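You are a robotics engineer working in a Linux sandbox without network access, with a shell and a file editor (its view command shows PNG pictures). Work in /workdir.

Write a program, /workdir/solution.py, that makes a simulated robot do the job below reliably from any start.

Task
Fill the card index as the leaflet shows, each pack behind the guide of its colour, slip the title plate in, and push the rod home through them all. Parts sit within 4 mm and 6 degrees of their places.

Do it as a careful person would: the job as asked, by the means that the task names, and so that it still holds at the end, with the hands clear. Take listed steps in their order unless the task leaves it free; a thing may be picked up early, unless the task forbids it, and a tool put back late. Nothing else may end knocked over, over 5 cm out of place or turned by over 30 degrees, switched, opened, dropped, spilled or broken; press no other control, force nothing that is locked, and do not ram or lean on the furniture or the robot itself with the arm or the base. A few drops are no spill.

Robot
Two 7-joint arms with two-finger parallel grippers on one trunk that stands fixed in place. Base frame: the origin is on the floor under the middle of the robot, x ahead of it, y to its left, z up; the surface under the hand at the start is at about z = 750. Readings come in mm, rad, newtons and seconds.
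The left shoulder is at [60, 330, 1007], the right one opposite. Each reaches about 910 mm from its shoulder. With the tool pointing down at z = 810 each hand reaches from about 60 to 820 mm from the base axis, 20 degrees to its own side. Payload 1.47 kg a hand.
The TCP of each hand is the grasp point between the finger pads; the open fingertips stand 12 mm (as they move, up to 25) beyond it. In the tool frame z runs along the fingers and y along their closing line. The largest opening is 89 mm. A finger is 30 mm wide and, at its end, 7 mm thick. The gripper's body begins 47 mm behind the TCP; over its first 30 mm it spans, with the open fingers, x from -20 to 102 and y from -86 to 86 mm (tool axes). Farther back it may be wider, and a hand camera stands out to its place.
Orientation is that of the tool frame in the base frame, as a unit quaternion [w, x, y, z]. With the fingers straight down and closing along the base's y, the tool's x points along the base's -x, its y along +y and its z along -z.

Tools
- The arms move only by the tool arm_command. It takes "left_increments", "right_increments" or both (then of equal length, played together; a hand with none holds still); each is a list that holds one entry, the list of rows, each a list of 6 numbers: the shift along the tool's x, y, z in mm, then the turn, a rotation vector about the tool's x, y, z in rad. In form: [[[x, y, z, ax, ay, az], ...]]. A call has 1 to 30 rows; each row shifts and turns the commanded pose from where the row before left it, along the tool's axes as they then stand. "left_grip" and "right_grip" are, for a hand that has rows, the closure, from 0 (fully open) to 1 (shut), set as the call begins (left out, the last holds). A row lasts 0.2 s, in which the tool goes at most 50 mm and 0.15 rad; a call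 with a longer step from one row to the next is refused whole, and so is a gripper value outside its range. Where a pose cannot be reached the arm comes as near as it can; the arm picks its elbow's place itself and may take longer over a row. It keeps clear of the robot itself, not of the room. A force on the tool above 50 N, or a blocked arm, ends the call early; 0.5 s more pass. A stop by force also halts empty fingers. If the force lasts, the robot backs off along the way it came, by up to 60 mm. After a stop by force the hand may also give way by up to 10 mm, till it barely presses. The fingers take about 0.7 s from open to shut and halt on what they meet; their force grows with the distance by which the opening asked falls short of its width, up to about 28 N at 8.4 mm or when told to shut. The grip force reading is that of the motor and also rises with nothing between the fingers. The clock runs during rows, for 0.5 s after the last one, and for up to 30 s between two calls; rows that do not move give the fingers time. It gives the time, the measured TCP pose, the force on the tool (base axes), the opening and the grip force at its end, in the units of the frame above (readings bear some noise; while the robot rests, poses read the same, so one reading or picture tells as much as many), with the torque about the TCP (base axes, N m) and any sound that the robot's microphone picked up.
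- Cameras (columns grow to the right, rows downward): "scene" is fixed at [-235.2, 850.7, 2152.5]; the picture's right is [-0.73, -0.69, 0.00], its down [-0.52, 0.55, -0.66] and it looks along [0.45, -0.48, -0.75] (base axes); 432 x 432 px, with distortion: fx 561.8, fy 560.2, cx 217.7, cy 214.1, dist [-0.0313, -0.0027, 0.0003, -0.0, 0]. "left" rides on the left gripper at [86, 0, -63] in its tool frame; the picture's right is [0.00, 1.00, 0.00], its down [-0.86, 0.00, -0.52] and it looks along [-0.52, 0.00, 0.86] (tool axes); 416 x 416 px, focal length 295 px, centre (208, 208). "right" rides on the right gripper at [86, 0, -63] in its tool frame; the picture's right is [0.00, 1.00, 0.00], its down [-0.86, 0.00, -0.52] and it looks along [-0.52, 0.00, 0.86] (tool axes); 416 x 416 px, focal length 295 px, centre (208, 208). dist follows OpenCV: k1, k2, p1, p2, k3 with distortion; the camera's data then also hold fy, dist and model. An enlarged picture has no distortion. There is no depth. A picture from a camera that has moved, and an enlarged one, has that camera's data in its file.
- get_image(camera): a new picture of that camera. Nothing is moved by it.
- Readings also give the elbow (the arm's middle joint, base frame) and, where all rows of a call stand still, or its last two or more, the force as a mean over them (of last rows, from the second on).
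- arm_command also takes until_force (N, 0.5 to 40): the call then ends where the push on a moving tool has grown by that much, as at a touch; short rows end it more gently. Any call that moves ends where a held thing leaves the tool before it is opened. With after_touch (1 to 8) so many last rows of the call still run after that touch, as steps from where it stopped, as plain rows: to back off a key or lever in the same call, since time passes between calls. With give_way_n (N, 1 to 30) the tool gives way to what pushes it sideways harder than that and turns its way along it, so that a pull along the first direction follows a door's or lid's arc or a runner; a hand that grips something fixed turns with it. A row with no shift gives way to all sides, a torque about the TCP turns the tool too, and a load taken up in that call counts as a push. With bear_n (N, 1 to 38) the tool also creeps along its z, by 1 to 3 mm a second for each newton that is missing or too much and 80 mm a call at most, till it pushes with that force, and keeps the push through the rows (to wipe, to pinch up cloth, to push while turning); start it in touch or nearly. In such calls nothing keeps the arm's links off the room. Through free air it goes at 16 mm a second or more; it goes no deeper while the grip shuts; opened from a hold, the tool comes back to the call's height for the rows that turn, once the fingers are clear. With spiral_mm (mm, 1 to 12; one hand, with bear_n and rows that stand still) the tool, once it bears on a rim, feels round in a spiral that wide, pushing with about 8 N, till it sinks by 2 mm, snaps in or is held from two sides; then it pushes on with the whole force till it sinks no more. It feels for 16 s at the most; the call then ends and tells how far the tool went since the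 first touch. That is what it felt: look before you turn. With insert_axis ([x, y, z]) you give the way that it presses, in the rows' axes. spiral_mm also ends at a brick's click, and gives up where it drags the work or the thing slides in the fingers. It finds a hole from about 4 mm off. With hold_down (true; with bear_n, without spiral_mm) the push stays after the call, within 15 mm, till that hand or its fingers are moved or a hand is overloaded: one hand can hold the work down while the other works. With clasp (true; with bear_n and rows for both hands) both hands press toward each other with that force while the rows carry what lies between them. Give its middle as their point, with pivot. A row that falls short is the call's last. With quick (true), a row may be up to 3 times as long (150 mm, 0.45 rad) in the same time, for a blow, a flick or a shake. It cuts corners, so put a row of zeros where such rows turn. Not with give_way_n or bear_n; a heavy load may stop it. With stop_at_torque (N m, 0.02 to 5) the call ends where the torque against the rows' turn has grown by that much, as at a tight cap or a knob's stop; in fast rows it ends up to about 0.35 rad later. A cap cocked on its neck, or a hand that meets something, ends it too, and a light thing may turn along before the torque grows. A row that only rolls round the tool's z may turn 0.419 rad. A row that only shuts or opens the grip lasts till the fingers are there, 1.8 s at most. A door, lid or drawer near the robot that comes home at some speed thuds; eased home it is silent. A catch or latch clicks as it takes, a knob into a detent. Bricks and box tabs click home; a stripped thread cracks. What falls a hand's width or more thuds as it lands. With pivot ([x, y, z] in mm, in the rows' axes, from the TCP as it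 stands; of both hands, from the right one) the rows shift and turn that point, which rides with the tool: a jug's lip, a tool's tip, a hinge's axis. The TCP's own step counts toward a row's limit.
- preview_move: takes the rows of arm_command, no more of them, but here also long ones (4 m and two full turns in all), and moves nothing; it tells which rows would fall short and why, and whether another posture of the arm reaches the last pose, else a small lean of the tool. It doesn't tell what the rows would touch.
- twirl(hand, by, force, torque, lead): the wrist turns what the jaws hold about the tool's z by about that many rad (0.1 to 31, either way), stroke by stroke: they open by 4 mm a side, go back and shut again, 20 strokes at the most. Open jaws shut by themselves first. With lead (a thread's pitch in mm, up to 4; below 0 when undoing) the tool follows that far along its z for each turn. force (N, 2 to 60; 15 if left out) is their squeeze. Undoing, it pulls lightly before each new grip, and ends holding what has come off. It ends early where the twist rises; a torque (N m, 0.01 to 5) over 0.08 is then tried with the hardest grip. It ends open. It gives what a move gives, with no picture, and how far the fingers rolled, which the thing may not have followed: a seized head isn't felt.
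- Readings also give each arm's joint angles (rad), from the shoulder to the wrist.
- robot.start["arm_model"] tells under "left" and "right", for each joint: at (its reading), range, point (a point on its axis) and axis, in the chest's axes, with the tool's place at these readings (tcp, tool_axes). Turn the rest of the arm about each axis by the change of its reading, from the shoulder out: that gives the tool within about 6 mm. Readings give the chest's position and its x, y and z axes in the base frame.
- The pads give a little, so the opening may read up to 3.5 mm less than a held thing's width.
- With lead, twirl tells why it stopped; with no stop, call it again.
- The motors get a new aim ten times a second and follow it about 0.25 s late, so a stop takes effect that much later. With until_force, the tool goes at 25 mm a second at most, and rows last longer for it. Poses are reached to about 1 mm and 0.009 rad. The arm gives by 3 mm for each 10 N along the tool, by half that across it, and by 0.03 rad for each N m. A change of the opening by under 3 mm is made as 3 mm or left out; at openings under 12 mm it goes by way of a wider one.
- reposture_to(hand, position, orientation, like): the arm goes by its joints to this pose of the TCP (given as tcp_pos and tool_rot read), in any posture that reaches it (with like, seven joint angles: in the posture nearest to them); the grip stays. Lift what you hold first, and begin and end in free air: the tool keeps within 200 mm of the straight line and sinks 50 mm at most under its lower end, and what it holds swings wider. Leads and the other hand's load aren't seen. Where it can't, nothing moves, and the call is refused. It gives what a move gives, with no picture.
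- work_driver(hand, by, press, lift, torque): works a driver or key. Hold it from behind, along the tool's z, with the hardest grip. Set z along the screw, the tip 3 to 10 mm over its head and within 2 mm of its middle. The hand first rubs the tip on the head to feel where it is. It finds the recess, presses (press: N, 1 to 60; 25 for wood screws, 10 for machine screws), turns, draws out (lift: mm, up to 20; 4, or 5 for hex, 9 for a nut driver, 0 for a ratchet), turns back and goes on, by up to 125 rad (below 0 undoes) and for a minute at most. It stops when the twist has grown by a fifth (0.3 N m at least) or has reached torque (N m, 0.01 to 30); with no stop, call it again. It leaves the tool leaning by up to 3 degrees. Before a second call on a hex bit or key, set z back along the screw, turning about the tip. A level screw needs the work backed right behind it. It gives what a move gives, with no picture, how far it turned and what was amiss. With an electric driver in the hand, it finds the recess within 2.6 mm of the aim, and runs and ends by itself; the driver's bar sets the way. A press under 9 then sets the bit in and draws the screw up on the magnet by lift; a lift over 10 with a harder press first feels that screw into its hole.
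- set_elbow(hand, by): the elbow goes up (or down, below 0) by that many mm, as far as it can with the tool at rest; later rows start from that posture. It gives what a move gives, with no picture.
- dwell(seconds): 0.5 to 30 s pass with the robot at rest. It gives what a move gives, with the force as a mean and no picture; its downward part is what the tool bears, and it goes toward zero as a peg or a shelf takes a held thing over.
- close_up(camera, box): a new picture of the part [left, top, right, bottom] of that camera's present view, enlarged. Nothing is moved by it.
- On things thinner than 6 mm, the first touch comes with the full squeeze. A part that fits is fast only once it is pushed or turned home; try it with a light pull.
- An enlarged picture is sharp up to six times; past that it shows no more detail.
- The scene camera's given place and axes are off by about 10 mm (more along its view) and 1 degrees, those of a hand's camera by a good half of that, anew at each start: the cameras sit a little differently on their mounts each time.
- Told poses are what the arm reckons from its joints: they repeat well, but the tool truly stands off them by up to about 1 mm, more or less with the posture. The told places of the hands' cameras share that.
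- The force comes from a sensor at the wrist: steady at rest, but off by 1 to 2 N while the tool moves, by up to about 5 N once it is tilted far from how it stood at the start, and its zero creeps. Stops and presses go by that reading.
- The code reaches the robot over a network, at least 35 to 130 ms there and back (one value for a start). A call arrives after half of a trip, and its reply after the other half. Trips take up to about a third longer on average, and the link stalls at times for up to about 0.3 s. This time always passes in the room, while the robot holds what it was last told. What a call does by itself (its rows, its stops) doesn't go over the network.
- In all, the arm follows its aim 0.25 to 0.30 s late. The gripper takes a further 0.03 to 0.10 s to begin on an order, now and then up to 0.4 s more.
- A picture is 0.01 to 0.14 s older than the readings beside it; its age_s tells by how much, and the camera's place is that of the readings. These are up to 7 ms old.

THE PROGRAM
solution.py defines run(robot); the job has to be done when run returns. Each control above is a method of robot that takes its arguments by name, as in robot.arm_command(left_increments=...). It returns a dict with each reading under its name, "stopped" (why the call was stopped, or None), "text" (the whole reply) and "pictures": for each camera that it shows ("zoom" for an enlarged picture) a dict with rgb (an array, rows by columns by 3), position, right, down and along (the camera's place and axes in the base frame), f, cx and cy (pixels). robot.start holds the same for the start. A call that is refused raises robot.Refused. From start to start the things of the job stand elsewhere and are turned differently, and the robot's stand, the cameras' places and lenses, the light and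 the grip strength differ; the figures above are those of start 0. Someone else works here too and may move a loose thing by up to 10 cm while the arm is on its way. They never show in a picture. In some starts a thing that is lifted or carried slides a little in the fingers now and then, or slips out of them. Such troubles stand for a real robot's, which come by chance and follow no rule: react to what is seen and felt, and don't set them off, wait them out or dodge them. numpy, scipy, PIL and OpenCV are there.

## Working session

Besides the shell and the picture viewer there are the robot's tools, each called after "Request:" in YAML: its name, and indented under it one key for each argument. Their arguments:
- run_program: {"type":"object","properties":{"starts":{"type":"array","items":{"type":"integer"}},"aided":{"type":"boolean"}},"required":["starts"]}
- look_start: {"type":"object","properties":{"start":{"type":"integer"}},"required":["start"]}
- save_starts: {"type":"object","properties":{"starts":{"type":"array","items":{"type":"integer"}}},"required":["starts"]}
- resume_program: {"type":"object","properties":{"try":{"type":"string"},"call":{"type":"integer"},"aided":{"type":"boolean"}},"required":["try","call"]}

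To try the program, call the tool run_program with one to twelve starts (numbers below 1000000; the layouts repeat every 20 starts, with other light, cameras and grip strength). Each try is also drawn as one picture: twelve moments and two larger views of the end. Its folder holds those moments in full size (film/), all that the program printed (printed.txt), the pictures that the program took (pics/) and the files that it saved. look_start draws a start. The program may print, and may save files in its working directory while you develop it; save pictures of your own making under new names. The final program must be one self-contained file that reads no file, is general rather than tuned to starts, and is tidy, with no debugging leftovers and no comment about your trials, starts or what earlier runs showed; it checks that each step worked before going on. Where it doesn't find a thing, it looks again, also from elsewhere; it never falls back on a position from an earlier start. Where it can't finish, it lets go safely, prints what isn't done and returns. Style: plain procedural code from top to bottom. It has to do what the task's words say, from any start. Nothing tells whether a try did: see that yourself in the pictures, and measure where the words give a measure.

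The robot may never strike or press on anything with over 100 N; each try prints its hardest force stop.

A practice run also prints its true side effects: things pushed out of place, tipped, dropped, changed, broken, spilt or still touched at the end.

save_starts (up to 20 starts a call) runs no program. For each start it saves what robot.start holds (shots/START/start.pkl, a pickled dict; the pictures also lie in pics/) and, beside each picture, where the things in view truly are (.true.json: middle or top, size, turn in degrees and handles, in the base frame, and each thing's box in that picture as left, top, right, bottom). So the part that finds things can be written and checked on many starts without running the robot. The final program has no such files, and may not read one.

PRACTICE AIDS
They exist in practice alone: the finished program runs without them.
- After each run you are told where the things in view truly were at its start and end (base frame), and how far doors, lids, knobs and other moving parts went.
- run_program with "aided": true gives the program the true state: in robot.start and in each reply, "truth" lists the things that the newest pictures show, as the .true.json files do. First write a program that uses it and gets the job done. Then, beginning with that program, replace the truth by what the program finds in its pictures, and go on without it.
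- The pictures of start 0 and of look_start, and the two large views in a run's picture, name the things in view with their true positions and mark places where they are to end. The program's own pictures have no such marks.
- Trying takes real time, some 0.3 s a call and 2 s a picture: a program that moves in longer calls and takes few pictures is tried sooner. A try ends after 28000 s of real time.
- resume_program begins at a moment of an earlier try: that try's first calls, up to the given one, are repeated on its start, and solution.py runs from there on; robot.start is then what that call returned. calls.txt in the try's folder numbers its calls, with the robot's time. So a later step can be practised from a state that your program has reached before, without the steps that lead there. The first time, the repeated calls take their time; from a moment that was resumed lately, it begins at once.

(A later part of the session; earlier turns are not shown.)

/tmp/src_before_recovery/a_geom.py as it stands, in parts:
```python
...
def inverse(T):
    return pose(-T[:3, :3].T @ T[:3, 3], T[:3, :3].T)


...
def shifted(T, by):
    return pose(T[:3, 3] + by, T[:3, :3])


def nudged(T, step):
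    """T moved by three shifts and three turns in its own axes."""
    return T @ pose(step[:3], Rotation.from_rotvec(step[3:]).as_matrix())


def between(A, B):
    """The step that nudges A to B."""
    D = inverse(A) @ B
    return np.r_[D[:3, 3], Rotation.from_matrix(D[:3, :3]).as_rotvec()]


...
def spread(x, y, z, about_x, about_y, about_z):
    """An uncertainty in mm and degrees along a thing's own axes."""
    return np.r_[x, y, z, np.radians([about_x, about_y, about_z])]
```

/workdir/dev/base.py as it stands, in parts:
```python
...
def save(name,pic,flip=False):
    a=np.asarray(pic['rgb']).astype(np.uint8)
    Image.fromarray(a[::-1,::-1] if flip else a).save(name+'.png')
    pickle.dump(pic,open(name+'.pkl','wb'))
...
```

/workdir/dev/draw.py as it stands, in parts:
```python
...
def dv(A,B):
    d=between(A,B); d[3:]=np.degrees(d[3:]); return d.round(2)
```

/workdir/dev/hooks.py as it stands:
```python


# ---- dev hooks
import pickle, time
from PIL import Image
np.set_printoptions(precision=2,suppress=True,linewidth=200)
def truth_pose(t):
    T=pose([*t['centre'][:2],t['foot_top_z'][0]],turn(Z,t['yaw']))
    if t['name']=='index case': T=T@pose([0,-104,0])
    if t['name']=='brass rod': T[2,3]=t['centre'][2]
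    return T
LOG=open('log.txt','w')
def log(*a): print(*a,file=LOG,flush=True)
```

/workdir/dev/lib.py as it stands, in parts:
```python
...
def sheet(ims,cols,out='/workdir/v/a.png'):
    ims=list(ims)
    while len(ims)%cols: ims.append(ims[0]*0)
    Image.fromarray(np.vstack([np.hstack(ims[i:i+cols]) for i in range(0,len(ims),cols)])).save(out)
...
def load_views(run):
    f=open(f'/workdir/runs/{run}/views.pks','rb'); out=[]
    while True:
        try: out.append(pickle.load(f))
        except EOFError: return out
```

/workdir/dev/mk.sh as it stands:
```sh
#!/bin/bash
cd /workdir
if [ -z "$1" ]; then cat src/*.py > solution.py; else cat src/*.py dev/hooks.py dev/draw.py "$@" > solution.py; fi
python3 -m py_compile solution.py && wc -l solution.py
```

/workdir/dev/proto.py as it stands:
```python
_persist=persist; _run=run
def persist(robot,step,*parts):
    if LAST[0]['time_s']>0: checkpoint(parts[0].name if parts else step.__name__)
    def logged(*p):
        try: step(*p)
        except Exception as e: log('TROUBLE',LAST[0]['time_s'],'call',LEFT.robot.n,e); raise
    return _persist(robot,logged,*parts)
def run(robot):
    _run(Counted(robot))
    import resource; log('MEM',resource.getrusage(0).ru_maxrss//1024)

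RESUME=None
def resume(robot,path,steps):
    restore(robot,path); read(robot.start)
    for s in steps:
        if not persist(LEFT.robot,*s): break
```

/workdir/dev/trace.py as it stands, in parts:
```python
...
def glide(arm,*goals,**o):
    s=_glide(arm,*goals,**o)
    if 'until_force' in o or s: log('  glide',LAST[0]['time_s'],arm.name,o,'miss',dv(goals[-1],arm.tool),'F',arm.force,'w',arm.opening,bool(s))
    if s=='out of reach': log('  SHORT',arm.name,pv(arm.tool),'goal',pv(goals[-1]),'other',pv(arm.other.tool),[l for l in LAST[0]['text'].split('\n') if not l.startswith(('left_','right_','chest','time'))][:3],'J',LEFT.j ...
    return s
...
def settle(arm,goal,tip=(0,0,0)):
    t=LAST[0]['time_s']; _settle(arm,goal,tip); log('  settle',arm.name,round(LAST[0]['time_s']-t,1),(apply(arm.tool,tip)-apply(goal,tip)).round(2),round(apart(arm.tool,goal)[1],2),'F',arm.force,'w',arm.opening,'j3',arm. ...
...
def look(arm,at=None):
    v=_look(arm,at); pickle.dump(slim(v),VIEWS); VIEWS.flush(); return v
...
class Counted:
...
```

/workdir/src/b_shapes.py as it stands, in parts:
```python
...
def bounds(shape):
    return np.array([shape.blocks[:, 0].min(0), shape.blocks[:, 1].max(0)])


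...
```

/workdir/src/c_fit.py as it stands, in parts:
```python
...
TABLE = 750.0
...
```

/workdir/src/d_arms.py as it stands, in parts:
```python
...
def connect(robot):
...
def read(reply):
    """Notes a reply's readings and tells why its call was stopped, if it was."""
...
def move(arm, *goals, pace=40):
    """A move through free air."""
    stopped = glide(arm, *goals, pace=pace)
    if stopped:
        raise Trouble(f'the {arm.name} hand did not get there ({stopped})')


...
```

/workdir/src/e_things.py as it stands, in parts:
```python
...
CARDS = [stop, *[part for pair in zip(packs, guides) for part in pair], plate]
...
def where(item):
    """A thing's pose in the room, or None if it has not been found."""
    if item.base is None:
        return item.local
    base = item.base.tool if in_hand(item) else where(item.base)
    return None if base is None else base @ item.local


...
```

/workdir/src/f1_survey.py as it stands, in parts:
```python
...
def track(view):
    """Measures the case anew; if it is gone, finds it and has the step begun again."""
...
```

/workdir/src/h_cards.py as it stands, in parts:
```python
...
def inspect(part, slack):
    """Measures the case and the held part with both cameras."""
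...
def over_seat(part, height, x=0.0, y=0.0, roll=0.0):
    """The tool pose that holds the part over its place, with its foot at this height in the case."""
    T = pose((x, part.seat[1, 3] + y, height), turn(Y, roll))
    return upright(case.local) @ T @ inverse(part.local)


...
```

```bash
cd /workdir && r=runs/040_start300; awk '/^== pink guide/{p=1} p' $r/log.txt | sed 's/  */ /g; s/\(\.[0-9]\)[0-9]/\1/g' | grep -v "paint" | cut -c1-150 | head -36; grep -n TROUBLE $r/log.txt | cut -c1-100; grep '^==' $r/log.txt | tr '\n' ';'
```

```text
== pink guide call 348 t 564.6
 jaws 571.4 left 89 88.8 0.1 F [ 0. 0.3 -0.3]
 jaws 573.1 right 16.4 17.7 0.1 F [-0.2 -0.4 -0.2]
 fit 098 pink guide r 0.7 d [-0.0 0.2 0.0 0.0 0.0 -0.0] at [ 519.7 -199.7 757.5 -0.0 0.0 17.5]
 fit 099 pink guide r 0.6 d [-0.1 0.2 0.0 0.0 -0.0 -0.0] at [ 519.5 -199.5 757.6 0.0 0.0 17.5]
 settle right 1.2 [-0.2 0.0 -0.1] 0.2 F [ 0.2 -0.3 -0.7] w 17.2 j3 0.03
 glide 581.1 right {'pace': 3, 'until_force': 4} miss [-0.1 0.0 0.7 0.2 -0.0 -0.0] F [-0.4 -0.4 -0.4] w 17.2 False
 jaws 582.3 right 0 2.3 24.9 F [-0.3 -0.9 -0.1]
 fit 100 case r 0.8 d [-0.0 0.5 -0.7 -0.0 0.0 0.0] at [471.5 -1.3 750.1 -0.0 0.0 -88.3]
 fit 101 case l 0.6 d [-0.8 -0.7 -0.4 -0.4 -0.0 0.0] at [470.7 -0.5 749.7 -0.4 -0.0 -88.3 ]
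 fit 102 pink guide rl 0.6 d [1.1 1.2 1.6 0.7 0. 0.2] at [575.5 0.2 871.8 0.5 0. -87.9]
 glide 596.9 right {'pace': 5, 'until_force': 5} miss [0.3 0.7 0.0 0.1 0.0 0.1] F [ 0. -0.6 -0.6] w 2.3 False
 fit 103 case r 0.8 d [ 0.0 -0.0 0.0 0.0 0. 0.0] at [471.5 -1.3 750.2 0.0 0. -88.2]
 fit 104 case l 0.6 d [-0.8 -0.9 -0.2 -0.3 0.0 -0.0] at [470.5 -0.5 749.9 -0.2 0.0 -88.3]
 fit 105 pink guide rl 0.6 d [-0.3 0.6 -0.2 -0.3 -0.2 -0.7] at [575.6 2.6 815.4 -0.1 2.8 -89.1]
 settle right 6.4 [ 0.1 -0.1 -0.1] 0.2 F [ 0.3 -0.5 -0.3] w 2.3 j3 -0.04
 STOP 609.2 stopped in row 14 (right hand): the force on the tool changed by as much as was asked; the commanded pose now lies on the row's line, as f
 glide 609.2 right {'pace': 2, 'until_force': 5} miss [ 2.8 0.0 -8.4 -0.0 -1.6 -0.1] F [ 0.4 -0.4 1.2] w 2.3 True
 fit 106 case r 0.8 d [ 0.2 0.2 -0.3 0.0 0.0 0.0] at [471.7 -1.6 749.9 0.0 0.0 -88.2]
 fit 107 case l 0.6 d [-0.6 -0.4 -0.2 -0.3 -0.0 -0.0] at [471.2 -0.9 749.6 -0.3 0.0 -88.2]
 fit 108 pink guide rl 0.6 d [-0.3 -0.1 0.2 -0.1 0.3 -0.3] at [574.7 0.7 870. -0.3 -0.0 -88.9]
 glide 622.5 right {'pace': 5, 'until_force': 5} miss [-0.1 0.5 0.5 0.0 0.0 0.1 ] F [-0.4 -0.3 -0.9] w 2.3 False
 fit 109 case r 0.8 d [-0.1 0.0 0.1 0.0 -0.0 -0.0] at [471.7 -1.4 750.0 0.0 -0.0 -88.3 ]
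 fit 110 case l 0.6 d [-0.4 -0.9 0.1 -0.3 -0.0 -0.0] at [470.8 -1.0 750.2 -0.3 -0.0 -88.3]
 fit 111 pink guide rl 0.6 d [-0.0 0.2 -0.1 0.1 -0.0 -0.0] at [575.2 0.3 814.7 0.1 -3.3 -88.3]
 settle right 1.4 [ 0.1 0.1 -0.6] 0.3 F [ 0. 0. -0.4] w 2.3 j3 -0.02
 STOP 630.1 stopped in row 16 (right hand): the force on the tool changed by as much as was asked; the commanded pose now lies on the row's line, as f
 glide 630.1 right {'pace': 2, 'until_force': 5} miss [-3.1 -0.2 -8.1 -0.1 1.1 0.4] F [ 0.4 -1. -0.7] w 2.3 True
 fit 112 case r 0.8 d [-0.0 -0.3 -0.0 0.0 0.0 0.3] at [471.4 -1.4 750. 0.0 0.0 -87.9]
 fit 113 case l 0.6 d [-0.6 -0.7 -0.3 -0.3 -0.1 0.0] at [470.6 -0.7 749.7 -0.3 -0.0 -87.8]
 fit 114 pink guide rl 0.6 d [ 1.0 -0.0 -0.1 0.0 -0.7 0.0] at [575.4 1.0 869.8 0.2 -0.3 -88.1]
 glide 643.3 right {'pace': 5, 'until_force': 5} miss [-0.2 0.0 -0.1 0.1 -0.2 -0.2] F [ 0.6 -0.2 -0.3] w 2.3 False
 fit 115 case r 0.8 d [-0.0 -0.3 0.1 0.0 -0.0 -0.1 ] at [471.0 -1.4 750.1 0.0 -0.0 -88.0]
 fit 116 case l 0.6 d [-0.7 -0.8 -0.0 -0.2 0.0 0.2 ] at [470.1 -0.7 750.0 -0.2 -0. -87.8]
 fit 117 pink guide rl 0.6 d [-0.0 -0.0 -0.1 -0.0 -0.0 0.0] at [575.1 4.1 815.8 0.1 3.5 -87.6]
 settle right 3.0 [0.0 0.0 0.3] 0.2 F [ 0.2 0. -0.5] w 2.3 j3 -0.06
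131:TROUBLE 398.0 call 239 the left hand did not get there (stopped in row 5 (left hand): the held t
246:TROUBLE 677.6 call 431 the pink guide does not go into its slot
287:TROUBLE 765.1 call 498 the pink guide does not go into its slot
328:TROUBLE 854.1 call 566 the pink guide does not go into its slot
369:TROUBLE 942.6 call 633 the pink guide does not go into its slot
410:TROUBLE 1032.5 call 701 the pink guide does not go into its slot
451:TROUBLE 1123.8 call 770 the pink guide does not go into its slot
492:TROUBLE 1216.4 call 840 the pink guide does not go into its slot
== turn_case call 45 t 79.6;== back stop call 66 t 149.0;== orange pack call 103 t 203.4;== orange guide call 139 t 254.5;== green pack call 211 t 357.4;== green guide call 272 t 446.8;== pink pack call 310 t 506.1;== pink guide call 348 t 564.6;== blue pack call 864 t 1250.6;== blue guide call 903 t 1311.0;== yellow pack call 941 t 1366.9;== yellow guide call 980 t 1427.8;== grey pack call 1017 t 1482.5;== grey guide call 1054 t 1539.5;== title plate call 1093 t 1596.8;== rod call 1127 t 1643.5;== clear_away call 1181 t 1742.1;
```

```bash
cd /workdir && r=runs/040_start300; awk '/^== pink guide/{p=1} /^== blue pack/{p=0} p' $r/log.txt | grep "'pace': 2" | sed 's/  */ /g' | awk '{ $1="";$3="";$4="";$5="";$6="";$7="";print}' | cut -c1-90 | head -40; awk '/^== pink guide/{p=1} /^== blue pack/{p=0} p' $r/log.txt | tail -16 | sed 's/  */ /g' | cut -c1-140; python3 - <<'E'
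from PIL import Image
a=Image.open('/workdir/runs/040_start300/f111.jpg'); b=Image.open('/workdir/runs/040_start306/f158.jpg'); print(a.size,b.size)
S=Image.new('RGB',(a.width+b.width,a.height)); S.paste(a,(0,0)); S.paste(b,(a.width,0)); S=S.resize((1800,S.height*1800//S.width)); S.save('/workdir/v/a.png')
E
```

```text
 609.2      miss [ 2.8 0.05 -8.46 -0.05 -1.67 -0.18] F [ 0.4 -0.4 1.2] w 2.3 True
 630.1      miss [-3.18 -0.25 -8.1 -0.1 1.18 0.45] F [ 0.4 -1. -0.7] w 2.3 True
 652.1      miss [ 4.37 -1.27 -11.72 0.05 -2.29 -0.08] F [0.1 0.4 0.4] w 2.3 True
 677.6      miss [ -3.97 0.93 -11.25 0.17 1.7 -0.07] F [-0.1 -1.2 0.2] w 2.3 True
 703.4      miss [ 2.77 -0.07 -8.2 -0.04 -1.18 -0.02] F [0.1 0.2 0.3] w 2.3 True
 723.8      miss [ -3.95 0.13 -11.42 0.12 1.78 0.26] F [ 0.2 -1. 0.2] w 2.3 True
 744.6      miss [ 3.29 -0.96 -8.39 0.04 -0.98 -0.17] F [ 0.1 0.3 -0.6] w 2.3 True
 765.1      miss [ -4.34 0.62 -11.72 0.08 1.77 0.15] F [-0.1 -0.9 0.9] w 2.3 True
 790.7      miss [ 2.73 -0.02 -8.54 -0.14 -0.93 -0.15] F [-0.4 0.7 0.9] w 2.3 True
 813.1      miss [ -3.35 -0.96 -11.04 0.07 1.51 0.14] F [ 0. -2.5 0.8] w 2.3 True
 833.5      miss [ 3.62 -0.62 -7.44 -0.08 -1.91 0.05] F [ 0.3 0.1 -0.2] w 2.3 True
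 854.1      miss [ -3.75 0.96 -11.39 -0.24 1.67 0.23] F [ 0.3 -1.3 1.1] w 2.3 True
 874.9      miss [ 3.06 -0.24 -8.37 -0.08 -1.06 -0.36] F [0.2 0.3 1. ] w 2.3 True
 901.0      miss [-2.73 -0.38 -8.27 0.03 1.09 0.28] F [ 0.3 -0.8 -0.1] w 2.3 True
 921.9      miss [ 2.03 -0.85 -7.24 0.16 -1.16 0.35] F [-0.1 0. -0.3] w 2.3 True
 942.6      miss [ -3.14 0.43 -11.28 0.1 1.2 0.05] F [ 0. -1.5 2. ] w 2.3 True
 965.1      miss [ 2.69 0.33 -8.07 0.07 -1.11 -0.15] F [ 0.2 0.1 -0.5] w 2.3 True
 985.8      miss [ -3.24 -0.4 -11.11 0.08 1.43 0.03] F [ 0.2 -0.7 0.6] w 2.3 True
 1006.5      miss [ 3.32 -1.32 -8.04 -0.14 -1.09 -0.28] F [-0.2 1.1 -0.3] w 2.3 True
 1032.5      miss [ -3.32 0.15 -10.8 0.11 1.2 0.39] F [-0.3 -2.1 1.3] w 2.3 True
 1053.1      miss [ 3.15 -0.2 -7.82 0.05 -1.36 -0.08] F [0. 0.2 0.4] w 2.3 True
 1078.9      miss [ -3.98 -0.76 -11.14 0.05 1.55 -0.1 ] F [-0.2 -1.5 1.2] w 2.3 True
 1102.8      miss [ 2.74 -0.41 -8.13 -0.07 -1.21 -0.5 ] F [0. 0.3 0.5] w 2.3 True
 1123.8      miss [ -3.66 1.09 -11.69 0.2 1.63 0.1 ] F [-0.2 -1. 1. ] w 2.3 True
 1144.7      miss [ 2.49 -0.32 -8.01 -0.11 -1.13 0.29] F [-0.2 0. 0.1] w 2.3 True
 1170.2      miss [-3.74 0.22 -8.44 0.26 1.57 0.21] F [0.7 0.2 0.3] w 2.3 True
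 1192.4      miss [ 3.23 -0.52 -8.11 -0.02 -1.12 -0.03] F [0. 0.5 0.6] w 2.3 True
 1216.4      miss [ -3.61 0.77 -11.53 -0.3 1.68 0.13] F [-0.1 -1.2 1.1] w 2.3 True
 1237.9      miss [-0.1 0.14 -0.01 0.01 0.17 0.32] F [ 0.5 -0.1 0.4] w 2.3 False
 STOP 1216.4 stopped in row 14 (right hand): the force on the tool changed by as much as was asked; the commanded pose now lies on the row's
 glide 1216.4 right {'pace': 2, 'until_force': 5} miss [ -3.61 0.77 -11.53 -0.3 1.68 0.13] F [-0.1 -1.2 1.1] w 2.3 True
TROUBLE 1216.4 call 840 the pink guide does not go into its slot
 fit 268 case r 0.84 d [-1.2 -0.44 -0. -0.02 0.08 -0.22] at [469.41 -7.96 750.21 -0.02 0.08 -86.97]
 fit 269 case l 0.68 d [-0.59 -0.24 -0.69 -0.33 -0.07 -0.04] at [469.14 -7.38 749.53 -0.35 0.01 -87.01]
 fit 270 pink guide rl 0.68 d [ 0.37 0.03 0.51 0.04 0.01 -0.03] at [574.29 -3.92 870.34 -0.11 0.18 -86.83]
 glide 1229.7 right {'pace': 5, 'until_force': 5} miss [ 0. -0.71 0.39 -0.23 0.33 -0.12] F [ 0.1 0.1 -0.2] w 2.3 False
 fit 271 case r 0.83 d [ 0. 0.39 0.03 0.04 0.02 -0.06] at [469.8 -7.94 750.24 0.04 0.02 -87.03]
 fit 272 case l 0.67 d [-0.71 -0.96 -0.51 -0.34 -0.02 -0.03] at [468.8 -7.29 749.73 -0.3 0. -87.06]
 fit 273 pink guide rl 0.67 d [-0.12 -0.08 -0.59 -0.03 -0.19 0.04] at [573.31 -1.8 815.05 -0.25 2.75 -86.8 ]
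 settle right 1.4 [0.02 0.44 0.49] 0.35 F [ 0.1 0.1 -0.1] w 2.3 j3 -0.073
 glide 1237.9 right {'pace': 2, 'until_force': 5} miss [-0.1 0.14 -0.01 0.01 0.17 0.32] F [ 0.5 -0.1 0.4] w 2.3 False
 glide 1240.3 right {'pace': 4, 'until_force': 7} miss [ 0.49 0.39 -0.3 0.1 0.1 -0.17] F [1.4 0.2 0.4] w 2.3 False
 jaws 1241.6 right 11.4 12.0 0.0 F [0.4 0. 0.3]
 fit 274 case l 0.67 d [ 0.55 -1.61 -0.5 -0.29 0.05 0.66] at [468.22 -8.57 749.74 -0.25 0.07 -86.37]
 fit 275 pink guide l 0.58 d [ 0.34 -0.03 0.99 0.03 -0.12 -0.01] at [573.44 -2.91 759.3 0.07 -0.1 -87.04]
(1248, 624) (624, 624)
```

View /workdir/v/a.png

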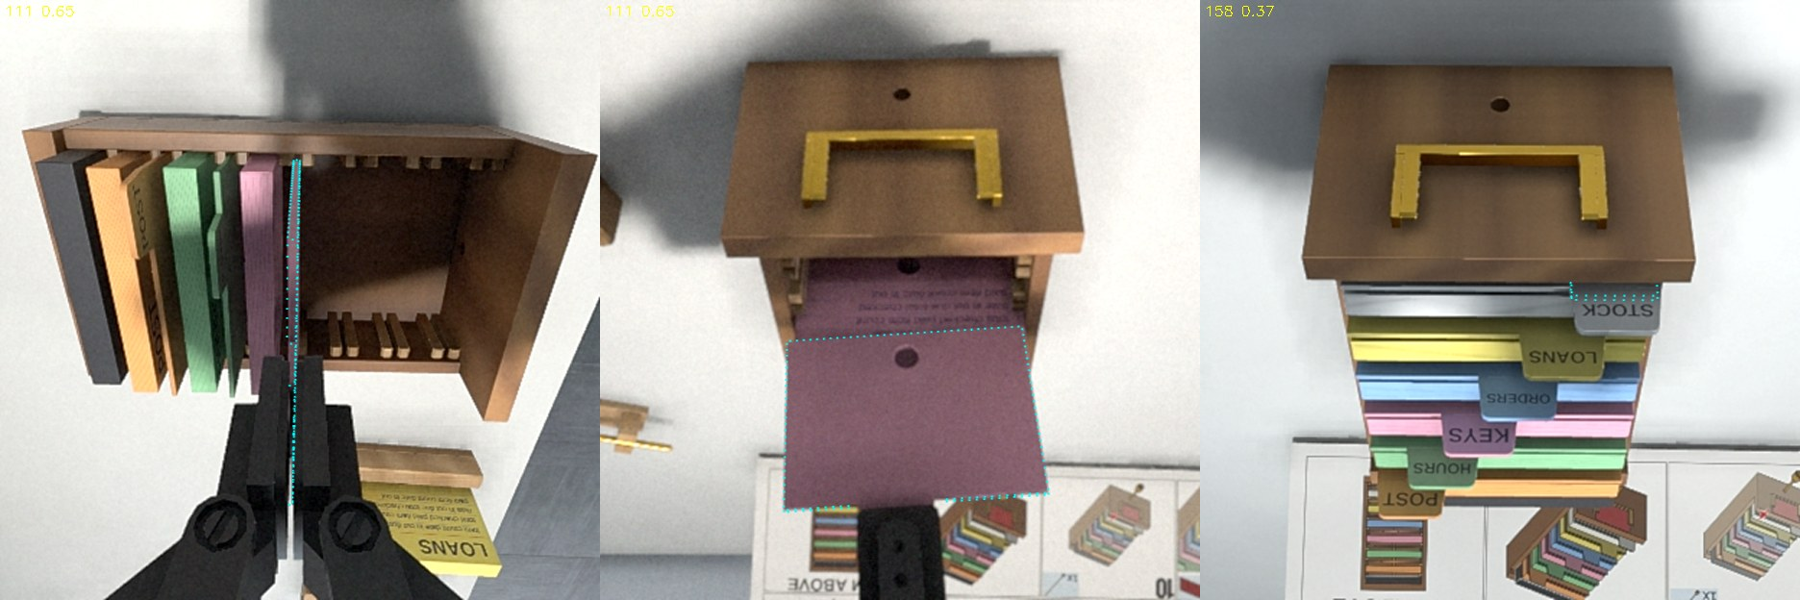

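```bash
cd /workdir && cat > dev/stat1.py <<'E'
import glob,re,sys,numpy as np
np.set_printoptions(precision=1,suppress=True,linewidth=200,sign=' ',floatmode='fixed')
rows=[]; proud=[]
for r in sorted(glob.glob('/workdir/runs/0[234]*_*')):
    if not glob.glob(r+'/log.txt') or r.split('/')[-1][:3]<sys.argv[1]: continue
    for sec in open(r+'/log.txt').read().split('\n== ')[1:]:
        name=sec.split(' call')[0]
        if not any(k in name for k in ('guide','pack','plate','stop')): continue
        first=sec.split('TROUBLE')[0]
        d=[np.array(m.split(),float) for m in re.findall(r'fit \d+ (?:\w+ guide|pack|title plate|back stop) (?:rl|lr) \S+ d \[(.*?)\]',first)]
        g=re.findall(r"'pace': 2, 'until_force': 5.*(True|False)",sec)
        if len(d)>=2 and g: rows.append((r.split('/')[-1],name,d[0]+d[1],g.count('True')))
        for m in re.finditer(r'fit \d+ (?:\w+ guide|pack|title plate|back stop) [lr] (\S+) d \[(.*?)\].*\n?',sec.split("'until_force': 7")[-1]): proud.append((r.split('/')[-1],name,float(m.group(1)),np.array(m.group(2).split(),float)))
for kind in ('guide','pack','plate','stop'):
    R=[x for x in rows if kind in x[1]]; D=np.array([x[2] for x in R])
    print(kind,len(R),'blocked',sum(x[3]>0 for x in R),'mean',D.mean(0),'sd',D.std(0))
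    for x in R:
        if x[3]: print('   ',*x)
for name in sorted({p[1] for p in proud}):
    P=[p for p in proud if p[1]==name]; s=np.array([p[2] for p in P]); z=np.array([p[3][2] for p in P])
    print(name,len(P),'share min/10%/med',np.percentile(s,[0,10,50]).round(2).tolist(),'z',np.percentile(z,[0,10,50,90,100]))
E
python3 dev/stat1.py 024
```

```text
guide 188 blocked 10 mean [-1.3  0.8  0.1  0.5 -0.1 -0.0] sd [ 2.6  0.6  0.9  0.4  0.8  0.3]
    027_start106 yellow guide [ 0.5  0.2  0.9 -0.1 -0.2 -0.1] 1
    027_start106 grey guide [ 0.6 -0.1 -1.0 -0.3 -0.6 -0.1] 1
    030_start211 yellow guide [ 0.8 -0.1  2.9  0.1  0.0 -0.1] 1
    039_start219 pink guide [-0.1  0.3  0.1 -0.1  0.3  0.1] 1
    039_start221 yellow guide [-2.4  1.3  0.9  0.8  0.5  0.8] 1
    040_start300 orange guide [-8.6  2.2 -0.7  0.2 -1.4 -0.8] 2
    040_start300 pink guide [ 0.8  1.9  1.4  0.4 -0.3 -0.5] 28
    040_start303 pink guide [ 1.0  0.5  0.8 -0.0 -0.4 -0.6] 2
    040_start304 orange guide [-0.6 -0.2 -0.1  0.4 -0.4  0.9] 2
    040_start304 pink guide [ 0.1  0.4  0.9  0.5  0.1  0.8] 1
pack 205 blocked 5 mean [-0.3 -0.1 -0.1 -0.0  0.0 -0.0] sd [ 1.4  0.4  1.0  0.3  0.7  0.2]
    027_start92 orange pack [ 0.4 -0.2 -0.3  0.1 -0.3 -0.2] 1
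    040_start304 green pack [-0.2 -0.4  0.6 -0.5 -0.2 -0.2] 1
    040_start304 yellow pack [-5.0 -0.6  0.2 -0.6  0.1 -0.1] 1
    040_start304 grey pack [-1.8 -0.3  0.4 -0.3 -0.1 -0.3] 1
    040_start305 blue pack [-0.8  0.2  1.3 -0.3 -0.0  0.4] 1
plate 18 blocked 1 mean [-0.2  0.1  1.3  0.2 -0.1 -0.0] sd [ 2.3  0.5  0.7  0.3  0.3  0.5]
    027_start102 title plate [ 1.3 -0.7  2.4  0.3  0.4  0.9] 1
stop 39 blocked 0 mean [ 0.7  0.5  0.6  0.4 -0.0 -0.0] sd [ 0.6  0.2  0.9  0.2  0.2  0.2]
back stop 47 share min/10%/med [0.64, 0.69, 0.79] z [-1.1 -0.8 -0.6 -0.4 -0.1]
blue guide 44 share min/10%/med [0.59, 0.62, 0.7] z [-1.1 -0.7  0.4  0.7  0.8]
blue pack 37 share min/10%/med [0.56, 0.65, 0.76] z [-0.2 -0.0  0.3  0.6  1.0]
green guide 45 share min/10%/med [0.53, 0.55, 0.68] z [-1.0 -0.7  0.0  0.5  0.7]
green pack 43 share min/10%/med [0.59, 0.68, 0.78] z [-0.2  0.1  0.3  0.9  1.1]
grey guide 35 share min/10%/med [0.37, 0.47, 0.65] z [-13.6 -12.2   0.1   1.4   1.4]
grey pack 32 share min/10%/med [0.49, 0.54, 0.68] z [-0.3 -0.1  0.1  0.4  0.6]
orange guide 49 share min/10%/med [0.38, 0.43, 0.6] z [-1.3 -0.9 -0.2  0.5  6.6]
orange pack 49 share min/10%/med [0.32, 0.6, 0.76] z [-0.1 -0.0  0.2  0.5  1.0]
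pink guide 50 share min/10%/med [0.55, 0.59, 0.68] z [-1.0 -0.5  0.2  0.6  1.0]
pink pack 41 share min/10%/med [0.58, 0.63, 0.76] z [-0.1  0.1  0.3  0.8  1.2]
title plate 45 share min/10%/med [0.62, 0.69, 0.77] z [-1.0 -0.8 -0.2  0.0  1.0]
yellow guide 39 share min/10%/med [0.61, 0.64, 0.69] z [-0.9 -0.7  0.6  1.1  1.4]
yellow pack 33 share min/10%/med [0.61, 0.69, 0.75] z [-0.1  0.0  0.4  0.8  1.0]
```

```bash
cd /workdir && python3 - <<'E'
import json,glob
f=sorted(glob.glob('/workdir/shots/0/pics/*true.json')+glob.glob('/workdir/shots/0/*true.json'))
print(f); d=json.load(open(f[0])); d=d if isinstance(d,list) else d.get('things',d)
print(json.dumps(d[:2])[:900])
E
cat dev/draw.py | head -30
```

```text
['/workdir/shots/0/pics/000_left.true.json', '/workdir/shots/0/pics/000_right.true.json', '/workdir/shots/0/pics/000_scene.true.json']
[{"name": "index case", "centre": [610.0, 67.0, 794.0], "size": [123.0, 220.0, 88.0], "yaw": 104.0, "tilt": 0, "foot_top_z": [750.0, 838.0], "box": [65, 158, 211, 336]}, {"name": "index pack", "centre": [492.0, 299.0, 795.0], "size": [105.0, 12.0, 74.0], "yaw": -2.0, "tilt": 0, "foot_top_z": [758.0, 832.0], "box": [318, 121, 373, 230]}]
def draw(view,items,others=(),s=1.5,text=''):
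    im=view.rgb/max(np.percentile(view.rgb,98),1); im=(255*np.clip(im,0,1)**0.8).astype('u1')
    im=cv2.resize(im,None,fx=s,fy=s,interpolation=cv2.INTER_CUBIC)
    for k,(shape,T) in enumerate(items):
        px,n,_=trace(view,shape,T,[o for o in list(others)+list(items) if o[1] is not T])
        for p in (px+0.5)*s-0.5:
            cv2.circle(im,(int(p[0]*16),int(p[1]*16)),8,[(0,255,255),(255,0,255),(0,255,0),(255,255,0)][k%4],-1,cv2.LINE_AA,4)
    cv2.putText(im,text,(4,16),0,0.5,(255,255,0),1)
    return im
def pv(T): return np.r_[T[:3,3],Rotation.from_matrix(T[:3,:3]).as_euler('xyz',degrees=True)].round(2)
def dv(A,B):
    d=between(A,B); d[3:]=np.degrees(d[3:]); return d.round(2)
```

```bash
cd /workdir && cat > dev/exp3.py <<'E'

_slide=slide_in; DONE=set()
def slide_in(part,side,y):
    global DRAW
    if ('guide' in part.name or part is plate or part.name in('green pack','blue pack')) and part.name not in DONE:
        DONE.add(part.name); DRAW=False
        arm,rim=part.base,part.rim; roll=side*np.degrees(3/bounds(part.shape)[1,0]); shy=-2.5 if part is plate else 0
        high=max(rim+14,94 if part is plate else 0)
        glide(arm,over_seat(part,high,-side,shy,roll),pace=5,until_force=5)
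        inspect(part,spread(1.5,0.7,1.5,0.3,1,0.3))
        vis=part.local.copy(); nominal=inverse(part.grips[0]); d=between(nominal,vis)
        part.local=nudged(nominal,d*(1,0,1,0,1,0)); res={}
        for yy in (0,0.6,-0.6,1.2,-1.2,1.8,-1.8,2.4,-2.4):
            if abs(yy)>1 and not res[round(yy-0.6*np.sign(yy),1)] and any(res.values()): res[yy]=False; continue
            settle(arm,over_seat(part,high-3,-1.3*side,yy+shy,roll),part.local[:3,3]); track(look(arm))
            path=[over_seat(part,rim+5,-1.3*side,yy+shy,roll),over_seat(part,rim-0.5,-1.3*side,yy,roll),over_seat(part,rim-0.5,side,yy,roll),over_seat(part,rim-6,side,yy,roll/2),over_seat(part,rim-14,0,yy)]
            res[yy]=not glide(arm,*path,pace=2,until_force=4)
            move(arm,shifted(arm.aim,(TABLE+high-where(part)[2,3])*Z),pace=8)
        log('EXP',f'{part.name:13s}',''.join('O' if res[k] else '.' for k in sorted(res)),'vision y tilt yaw',dv(nominal,vis)[[1,3,5]])
        part.local=vis; DRAW=True
    return _slide(part,side,y)
def run(robot):
    robot=Counted(robot); connect(robot)
    for s in [(survey,),(turn_case,)]+[(file_card,p) for p in CARDS]:
        if not persist(robot,*s): break
E
dev/mk.sh dev/trace.py dev/proto.py dev/exp3.py
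```

```text
1849 solution.py
```

Request:
run_program:
  starts: [300,304,303]

```text
start 300: the program ran to its end; ended at 1466 s after 1020 calls; force stops 0; side effects: index guide green is still touched; picture: runs/041_start300/film.png
truly, at the start (base frame, mm): index case middle [610.0, 67.0, 794.0], turned 104.0 degrees; index pack middle [492.0, 299.0, 795.0], turned -2.0 degrees; tab guide middle [558.0, -321.0, 805.0], turned 17.0 degrees; index pack middle [487.0, 191.0, 795.0], turned -2.0 degrees; tab guide middle [529.0, -230.0, 805.0], turned 17.0 degrees; index pack middle [494.0, 371.0, 795.0], turned -2.0 degrees; tab guide middle [568.0, -352.0, 805.0], turned 17.0 degrees; index pack middle [489.0, 227.0, 795.0], turned -2.0 degrees; tab guide middle [520.0, -199.0, 805.0], turned 17.0 degrees; index pack middle [493.0, 335.0, 795.0], turned -2.0 degrees; tab guide middle [549.0, -291.0, 805.0], turned 17.0 degrees; index pack middle [490.0, 263.0, 795.0], turned -2.0 degrees; tab guide middle [539.0, -260.0, 805.0], turned 17.0 degrees; back stop middle [662.0, 247.0, 785.0], turned -39.0 degrees; title plate middle [510.0, -169.0, 778.0], turned 17.0 degrees; brass rod middle [752.0, -264.0, 770.0], turned -21.0 degrees
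truly, at the end (base frame, mm): index case middle [573.0, -5.0, 794.0], turned -90.0 degrees; index pack middle [492.0, 299.0, 795.0], turned -2.0 degrees; tab guide middle [558.0, -321.0, 805.0], turned 17.0 degrees; index pack middle [487.0, 191.0, 795.0], turned -2.0 degrees; tab guide middle [529.0, -230.0, 805.0], turned 17.0 degrees; index pack middle [494.0, 371.0, 795.0], turned -2.0 degrees; tab guide middle [568.0, -352.0, 805.0], turned 17.0 degrees; index pack middle [489.0, 227.0, 795.0], turned -2.0 degrees; tab guide middle [520.0, -199.0, 805.0], turned 17.0 degrees; index pack middle [616.0, -4.0, 795.0], turned -90.0 degrees; tab guide middle [599.0, -3.0, 846.0], turned -90.0 degrees; index pack middle [644.0, -5.0, 795.0], turned -90.0 degrees; tab guide middle [630.0, -6.0, 805.0], turned -90.0 degrees; back stop middle [664.0, -5.0, 793.0], turned -90.0 degrees; title plate middle [510.0, -169.0, 778.0], turned 17.0 degrees; brass rod middle [752.0, -264.0, 770.0], turned -21.0 degrees
Trouble: the left hand did not get there (stopped in row 5 (left hand): the held thing left the tool; the commanded pose is now the measured one)
Trouble: the left hand did not get there (stopped in row 16 (left hand): the held thing left the tool; the commanded pose is now the measured one)
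Trouble: the green guide does not go into its slot
Trouble: the green guide does not go into its slot
Trouble: the green guide does not go into its slot
Trouble: the green guide does not go into its slot
Trouble: the green guide does not go into its slot
Trouble: the green guide does not go into its slot
Trouble: the green guide does not go into its slot
Trouble: the green guide does not go into its slot

start 304: the program ran to its end; ended at 1532 s after 1032 calls; force stops 0; side effects: none; picture: runs/041_start304/film.png
truly, at the start (base frame, mm): index case middle [422.0, 20.0, 794.0], turned 102.0 degrees; index pack middle [417.0, 267.0, 795.0], turned 5.0 degrees; tab guide middle [469.0, -416.0, 805.0], turned 18.0 degrees; index pack middle [427.0, 159.0, 795.0], turned 5.0 degrees; tab guide middle [440.0, -325.0, 805.0], turned 18.0 degrees; index pack middle [411.0, 338.0, 795.0], turned 5.0 degrees; tab guide middle [479.0, -447.0, 805.0], turned 18.0 degrees; index pack middle [424.0, 195.0, 795.0], turned 5.0 degrees; tab guide middle [430.0, -295.0, 805.0], turned 18.0 degrees; index pack middle [414.0, 302.0, 795.0], turned 5.0 degrees; tab guide middle [459.0, -386.0, 805.0], turned 18.0 degrees; index pack middle [420.0, 231.0, 795.0], turned 5.0 degrees; tab guide middle [449.0, -356.0, 805.0], turned 18.0 degrees; back stop middle [598.0, 172.0, 785.0], turned 21.0 degrees; title plate middle [420.0, -264.0, 778.0], turned 18.0 degrees; brass rod middle [597.0, -377.0, 770.0], turned -14.0 degrees
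truly, at the end (base frame, mm): index case middle [481.0, -11.0, 794.0], turned -88.0 degrees; index pack middle [412.0, -13.0, 795.0], turned -88.0 degrees; tab guide middle [398.0, -13.0, 805.0], turned -88.0 degrees; index pack middle [439.0, -13.0, 795.0], turned -88.0 degrees; tab guide middle [425.0, -13.0, 805.0], turned -88.0 degrees; index pack middle [467.0, -11.0, 795.0], turned -88.0 degrees; tab guide middle [454.0, -13.0, 805.0], turned -89.0 degrees; index pack middle [495.0, -10.0, 795.0], turned -88.0 degrees; tab guide middle [481.0, -11.0, 805.0], turned -88.0 degrees; index pack middle [523.0, -10.0, 795.0], turned -88.0 degrees; tab guide middle [510.0, -10.0, 805.0], turned -88.0 degrees; index pack middle [552.0, -8.0, 795.0], turned -88.0 degrees; tab guide middle [538.0, -10.0, 805.0], turned -88.0 degrees; back stop middle [572.0, -9.0, 793.0], turned -88.0 degrees; title plate middle [376.0, -14.0, 819.0], turned -89.0 degrees; brass rod middle [597.0, -377.0, 770.0], turned -14.0 degrees

start 303: the program ran to its end; ended at 1628 s after 1109 calls; force stops 0; side effects: none; picture: runs/041_start303/film.png
truly, at the start (base frame, mm): index case middle [472.0, -2.0, 794.0], turned 77.0 degrees; index pack middle [439.0, 234.0, 795.0], turned -7.0 degrees; tab guide middle [410.0, -312.0, 805.0], turned -3.0 degrees; index pack middle [427.0, 127.0, 795.0], turned -7.0 degrees; tab guide middle [415.0, -216.0, 805.0], turned -3.0 degrees; index pack middle [448.0, 306.0, 795.0], turned -7.0 degrees; tab guide middle [408.0, -344.0, 805.0], turned -3.0 degrees; index pack middle [431.0, 163.0, 795.0], turned -7.0 degrees; tab guide middle [417.0, -184.0, 805.0], turned -3.0 degrees; index pack middle [443.0,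 270.0, 795.0], turned -7.0 degrees; tab guide middle [412.0, -280.0, 805.0], turned -3.0 degrees; index pack middle [435.0, 198.0, 795.0], turned -7.0 degrees; tab guide middle [413.0, -248.0, 805.0], turned -3.0 degrees; back stop middle [571.0, 203.0, 785.0], turned 30.0 degrees; title plate middle [419.0, -152.0, 778.0], turned -3.0 degrees; brass rod middle [637.0, -342.0, 770.0], turned -12.0 degrees
truly, at the end (base frame, mm): index case middle [483.0, -26.0, 794.0], turned -84.0 degrees; index pack middle [413.0, -34.0, 795.0], turned -84.0 degrees; tab guide middle [399.0, -35.0, 805.0], turned -84.0 degrees; index pack middle [441.0, -30.0, 795.0], turned -84.0 degrees; tab guide middle [427.0, -31.0, 805.0], turned -84.0 degrees; index pack middle [469.0, -27.0, 795.0], turned -84.0 degrees; tab guide middle [455.0, -28.0, 805.0], turned -84.0 degrees; index pack middle [497.0, -24.0, 795.0], turned -84.0 degrees; tab guide middle [483.0, -25.0, 805.0], turned -84.0 degrees; index pack middle [524.0, -20.0, 795.0], turned -84.0 degrees; tab guide middle [511.0, -22.0, 805.0], turned -84.0 degrees; index pack middle [552.0, -17.0, 795.0], turned -84.0 degrees; tab guide middle [539.0, -20.0, 805.0], turned -84.0 degrees; back stop middle [573.0, -16.0, 793.0], turned -84.0 degrees; title plate middle [378.0, -37.0, 819.0], turned -84.0 degrees; brass rod middle [637.0, -342.0, 770.0], turned -12.0 degrees
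```

```bash
cd /workdir; grep -h EXP runs/041_*/log.txt | cut -c5-
```

```text
orange guide  OOOO.O... vision y tilt yaw [ 1.79  0.03 -0.79]
green pack    ..OOOOO.. vision y tilt yaw [-0.63 -0.32 -0.09]
green guide   OOOOO.... vision y tilt yaw [ 1.99  0.34 -0.87]
orange guide  .OOOO.... vision y tilt yaw [ 1.23  0.2  -0.59]
green pack    ...OOOO.. vision y tilt yaw [ 0.01  0.01 -0.51]
green guide   OOOOO.... vision y tilt yaw [ 1.26  0.33 -0.47]
pink guide    OOOOO.... vision y tilt yaw [ 0.96  0.29 -0.4 ]
blue pack     ....OOO.. vision y tilt yaw [-0.43 -0.16  0.02]
blue guide    OOOO..... vision y tilt yaw [ 0.75  0.18 -0.27]
yellow guide  OOOO.O... vision y tilt yaw [ 0.22  0.26 -0.13]
grey guide    OOOOO.... vision y tilt yaw [ 0.31  0.32 -0.04]
title plate   ..OOOOOOO vision y tilt yaw [ 0.56  0.16 -0.58]
orange guide  OOOOOO... vision y tilt yaw [ 1.78  0.28 -0.61]
green pack    ..OOOO... vision y tilt yaw [-0.1  -0.12 -0.16]
green guide   OOOOOO... vision y tilt yaw [-0.03  0.48  0.79]
pink guide    OOOO..... vision y tilt yaw [0.57 0.74 0.97]
blue pack     OOOOO.... vision y tilt yaw [-0.09 -0.14  0.16]
blue guide    OOOOO.... vision y tilt yaw [0.55 0.53 0.78]
yellow guide  OOOOO.... vision y tilt yaw [1.02 0.88 0.22]
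grey guide    ..OOOO... vision y tilt yaw [0.31 0.42 0.39]
title plate   ...OOOOOO vision y tilt yaw [-0.29  0.08  0.45]
```

```bash
cd /workdir && grep -n "def load_views\|def fat\|def sheet" -A8 dev/lib.py | head -50; grep -E "fit .* (orange|pink|grey) guide rl" runs/041_start304/log.txt | cut -c1-110 | head -12
```

```text
13:def sheet(ims,cols,out='/workdir/v/a.png'):
14-    ims=list(ims)
15-    while len(ims)%cols: ims.append(ims[0]*0)
16-    Image.fromarray(np.vstack([np.hstack(ims[i:i+cols]) for i in range(0,len(ims),cols)])).save(out)
17-np.set_printoptions(precision=2,suppress=True,linewidth=170)
18:def fat(d):
19-    v=view_of(d,d['eye']); v.tool=d['tool']; v.arm={'left':LEFT,'right':RIGHT}[d['hand']]
20-    v.hands=[(SimpleNamespace(blocks=b),T) for b,T in d['hands']]; return v
21-def refine(shape,samples,minw=15,prior=3.0,mirror=True):
22-    """samples: (views, T, others, slack). Offsets of each model line, with all poses free."""
23-    E=shape.edges; ax=abs(E[:,3:6]).argmax(1); P=E[:,:3].copy(); sg=np.ones((len(E),3))
24-    if mirror: sg[:,0]=np.where(P[:,0]<0,-1,1); sg[ax==0,0]=0; P[:,0]=abs(P[:,0])
25-    P[np.arange(len(E)),ax]=0
26-    keys,gid=np.unique(np.c_[ax,P.round(1)],axis=0,return_inverse=True); G=len(keys)
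--
72:def load_views(run):
73-    f=open(f'/workdir/runs/{run}/views.pks','rb'); out=[]
74-    while True:
75-        try: out.append(pickle.load(f))
76-        except EOFError: return out
  fit 036 orange guide rl 0.61 d [-4.96  1.69 -1.    0.23 -0.21 -0.56] at [541.06   3.17 869.21   0.55  -0.21 
  fit 039 orange guide rl 0.63 d [ 0.32  0.09 -0.15  0.05 -0.23 -0.05] at [538.85  -1.2  814.51   0.1    2.81 
  fit 049 orange guide rl 0.58 d [-0.12  0.24 -0.35  0.14  0.16 -0.  ] at [538.62  -0.21 815.31   0.16   3.37 
  fit 052 orange guide rl 0.63 d [-1.43  0.02  0.98  0.03  0.92 -0.11] at [539.33  -0.35 871.14   0.21   0.73 
  fit 055 orange guide rl 0.63 d [ 0.2  -0.03  0.17  0.01 -0.14  0.06] at [538.83  -3.8  815.63  -0.01  -3.71 
  fit 058 orange guide rl 0.59 d [-0.29  0.11  0.09  0.27  0.23 -0.24] at [538.68  -0.93 869.84   0.25   0.08 
  fit 061 orange guide rl 0.62 d [ 0.45  0.06 -0.29 -0.02 -0.39  0.06] at [537.79   0.66 814.86  -0.26   2.78 
  fit 123 pink guide rl 0.57 d [-6.57  0.02  0.96  0.38 -0.03  0.73] at [480.17   0.82 870.18   0.3    0.05 -8
  fit 126 pink guide rl 0.5 d [-0.47  0.55 -0.15  0.36 -0.03  0.24] at [481.91  -4.83 815.98   0.69   3.09 -90
  fit 135 pink guide rl 0.53 d [-0.26  0.41  0.07  0.33  0.15 -0.1 ] at [481.86  -3.52 816.51   0.44   3.66 -9
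  fit 225 grey guide rl 0.62 d [-0.11  0.07  0.79  0.21 -0.53  0.35] at [396.69  -8.18 871.59   0.54  -0.37 -8
  fit 228 grey guide rl 0.67 d [ 0.08  0.24 -1.12  0.21  0.05  0.04] at [396.   -10.93 815.45   0.12   3.09 -8
```

```bash
cd /workdir && cat > dev/t28.py <<'E'
exec(open('/workdir/dev/lib.py').read())
V=load_views('040_start301'); 
# own views with a guide held: right hand, jaws nearly shut, low
own=[v for v in V if v['hand']=='right' and v['rgb'].shape[0]==416 and v['f']<320 and abs(v['hands'][1][0][0,:,1]).min()<2 and v['tool'][2,3]<935]
print(len(own))
ims=[]
for v in own[:7]:
    im=v['rgb'][90:400,178:238].astype(float); im=(255*np.clip(im/np.percentile(im,97),0,1)**0.6).astype('u1')
    ims.append(cv2.resize(im,None,fx=4,fy=3,interpolation=cv2.INTER_CUBIC))
sheet(ims,7)
E
python3 dev/t28.py
```

```text
8
```

View /workdir/v/a.png

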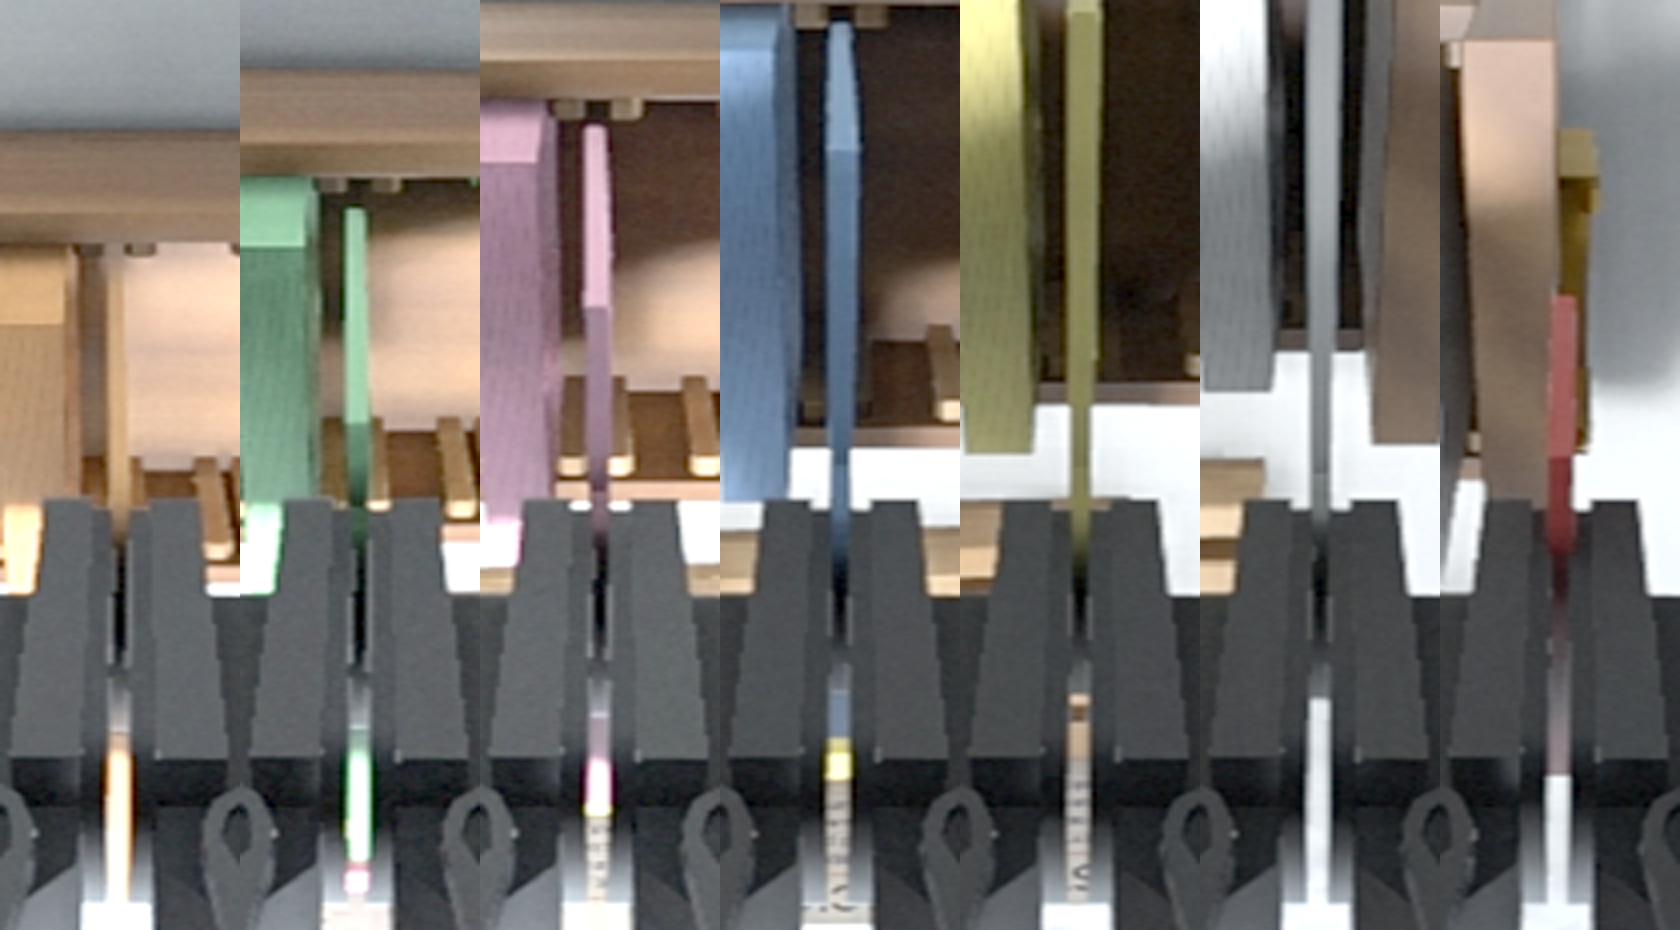

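```bash
cd /workdir && cat > dev/exp3.py <<'E'

_slide=slide_in; DONE=set()
def slide_in(part,side,y):
    global DRAW
    if 'guide' in part.name and part.name not in DONE:
        DONE.add(part.name); DRAW=False
        arm,rim=part.base,part.rim; roll=side*np.degrees(3/bounds(part.shape)[1,0]); shy=0
        high=rim+14
        glide(arm,over_seat(part,high,-side,shy,roll),pace=5,until_force=5)
        inspect(part,spread(1.5,0.7,1.5,0.3,1,0.3))
        vis=part.local.copy(); nominal=inverse(part.grips[0]); d=between(nominal,vis); out=''
        for keep in (0,1):
            part.local=nudged(nominal,d*(1,0,1,0,1,keep)); res={}
            for k in (0,1,-1,2,-2,3,-3,4,-4):
                yy=-1.2+0.6*k
                if abs(k)>1 and not res[k-np.sign(k)] and any(res.values()): res[k]=False; continue
                if abs(k)==1 and res[0]: res[k]=True; continue
                settle(arm,over_seat(part,high-3,-1.3*side,yy+shy,roll),part.local[:3,3]); track(look(arm))
                path=[over_seat(part,rim+5,-1.3*side,yy+shy,roll),over_seat(part,rim-0.5,-1.3*side,yy,roll),over_seat(part,rim-0.5,side,yy,roll),over_seat(part,rim-6,side,yy,roll/2),over_seat(part,rim-14,0,yy)]
                res[k]=not glide(arm,*path,pace=2,until_force=4)
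                move(arm,shifted(arm.aim,(TABLE+high-where(part)[2,3])*Z),pace=8)
            out+=' '+''.join('O' if res[k] else '.' for k in sorted(res)); side=-side; roll=-roll
        log('EXP',f'{part.name:13s}',out,'vision y tilt yaw',dv(nominal,vis)[[1,3,5]])
        part.local=nudged(nominal,d*(1,0,1,0,1,0)+(0,1.2,0,0,0,0)); DRAW=True
    return _slide(part,side,y)
def run(robot):
    robot=Counted(robot); connect(robot)
    for s in [(survey,),(turn_case,)]+[(file_card,p) for p in CARDS[:-1]]:
        if not persist(robot,*s): break
E
dev/mk.sh dev/trace.py dev/proto.py dev/exp3.py
```

```text
1853 solution.py
```

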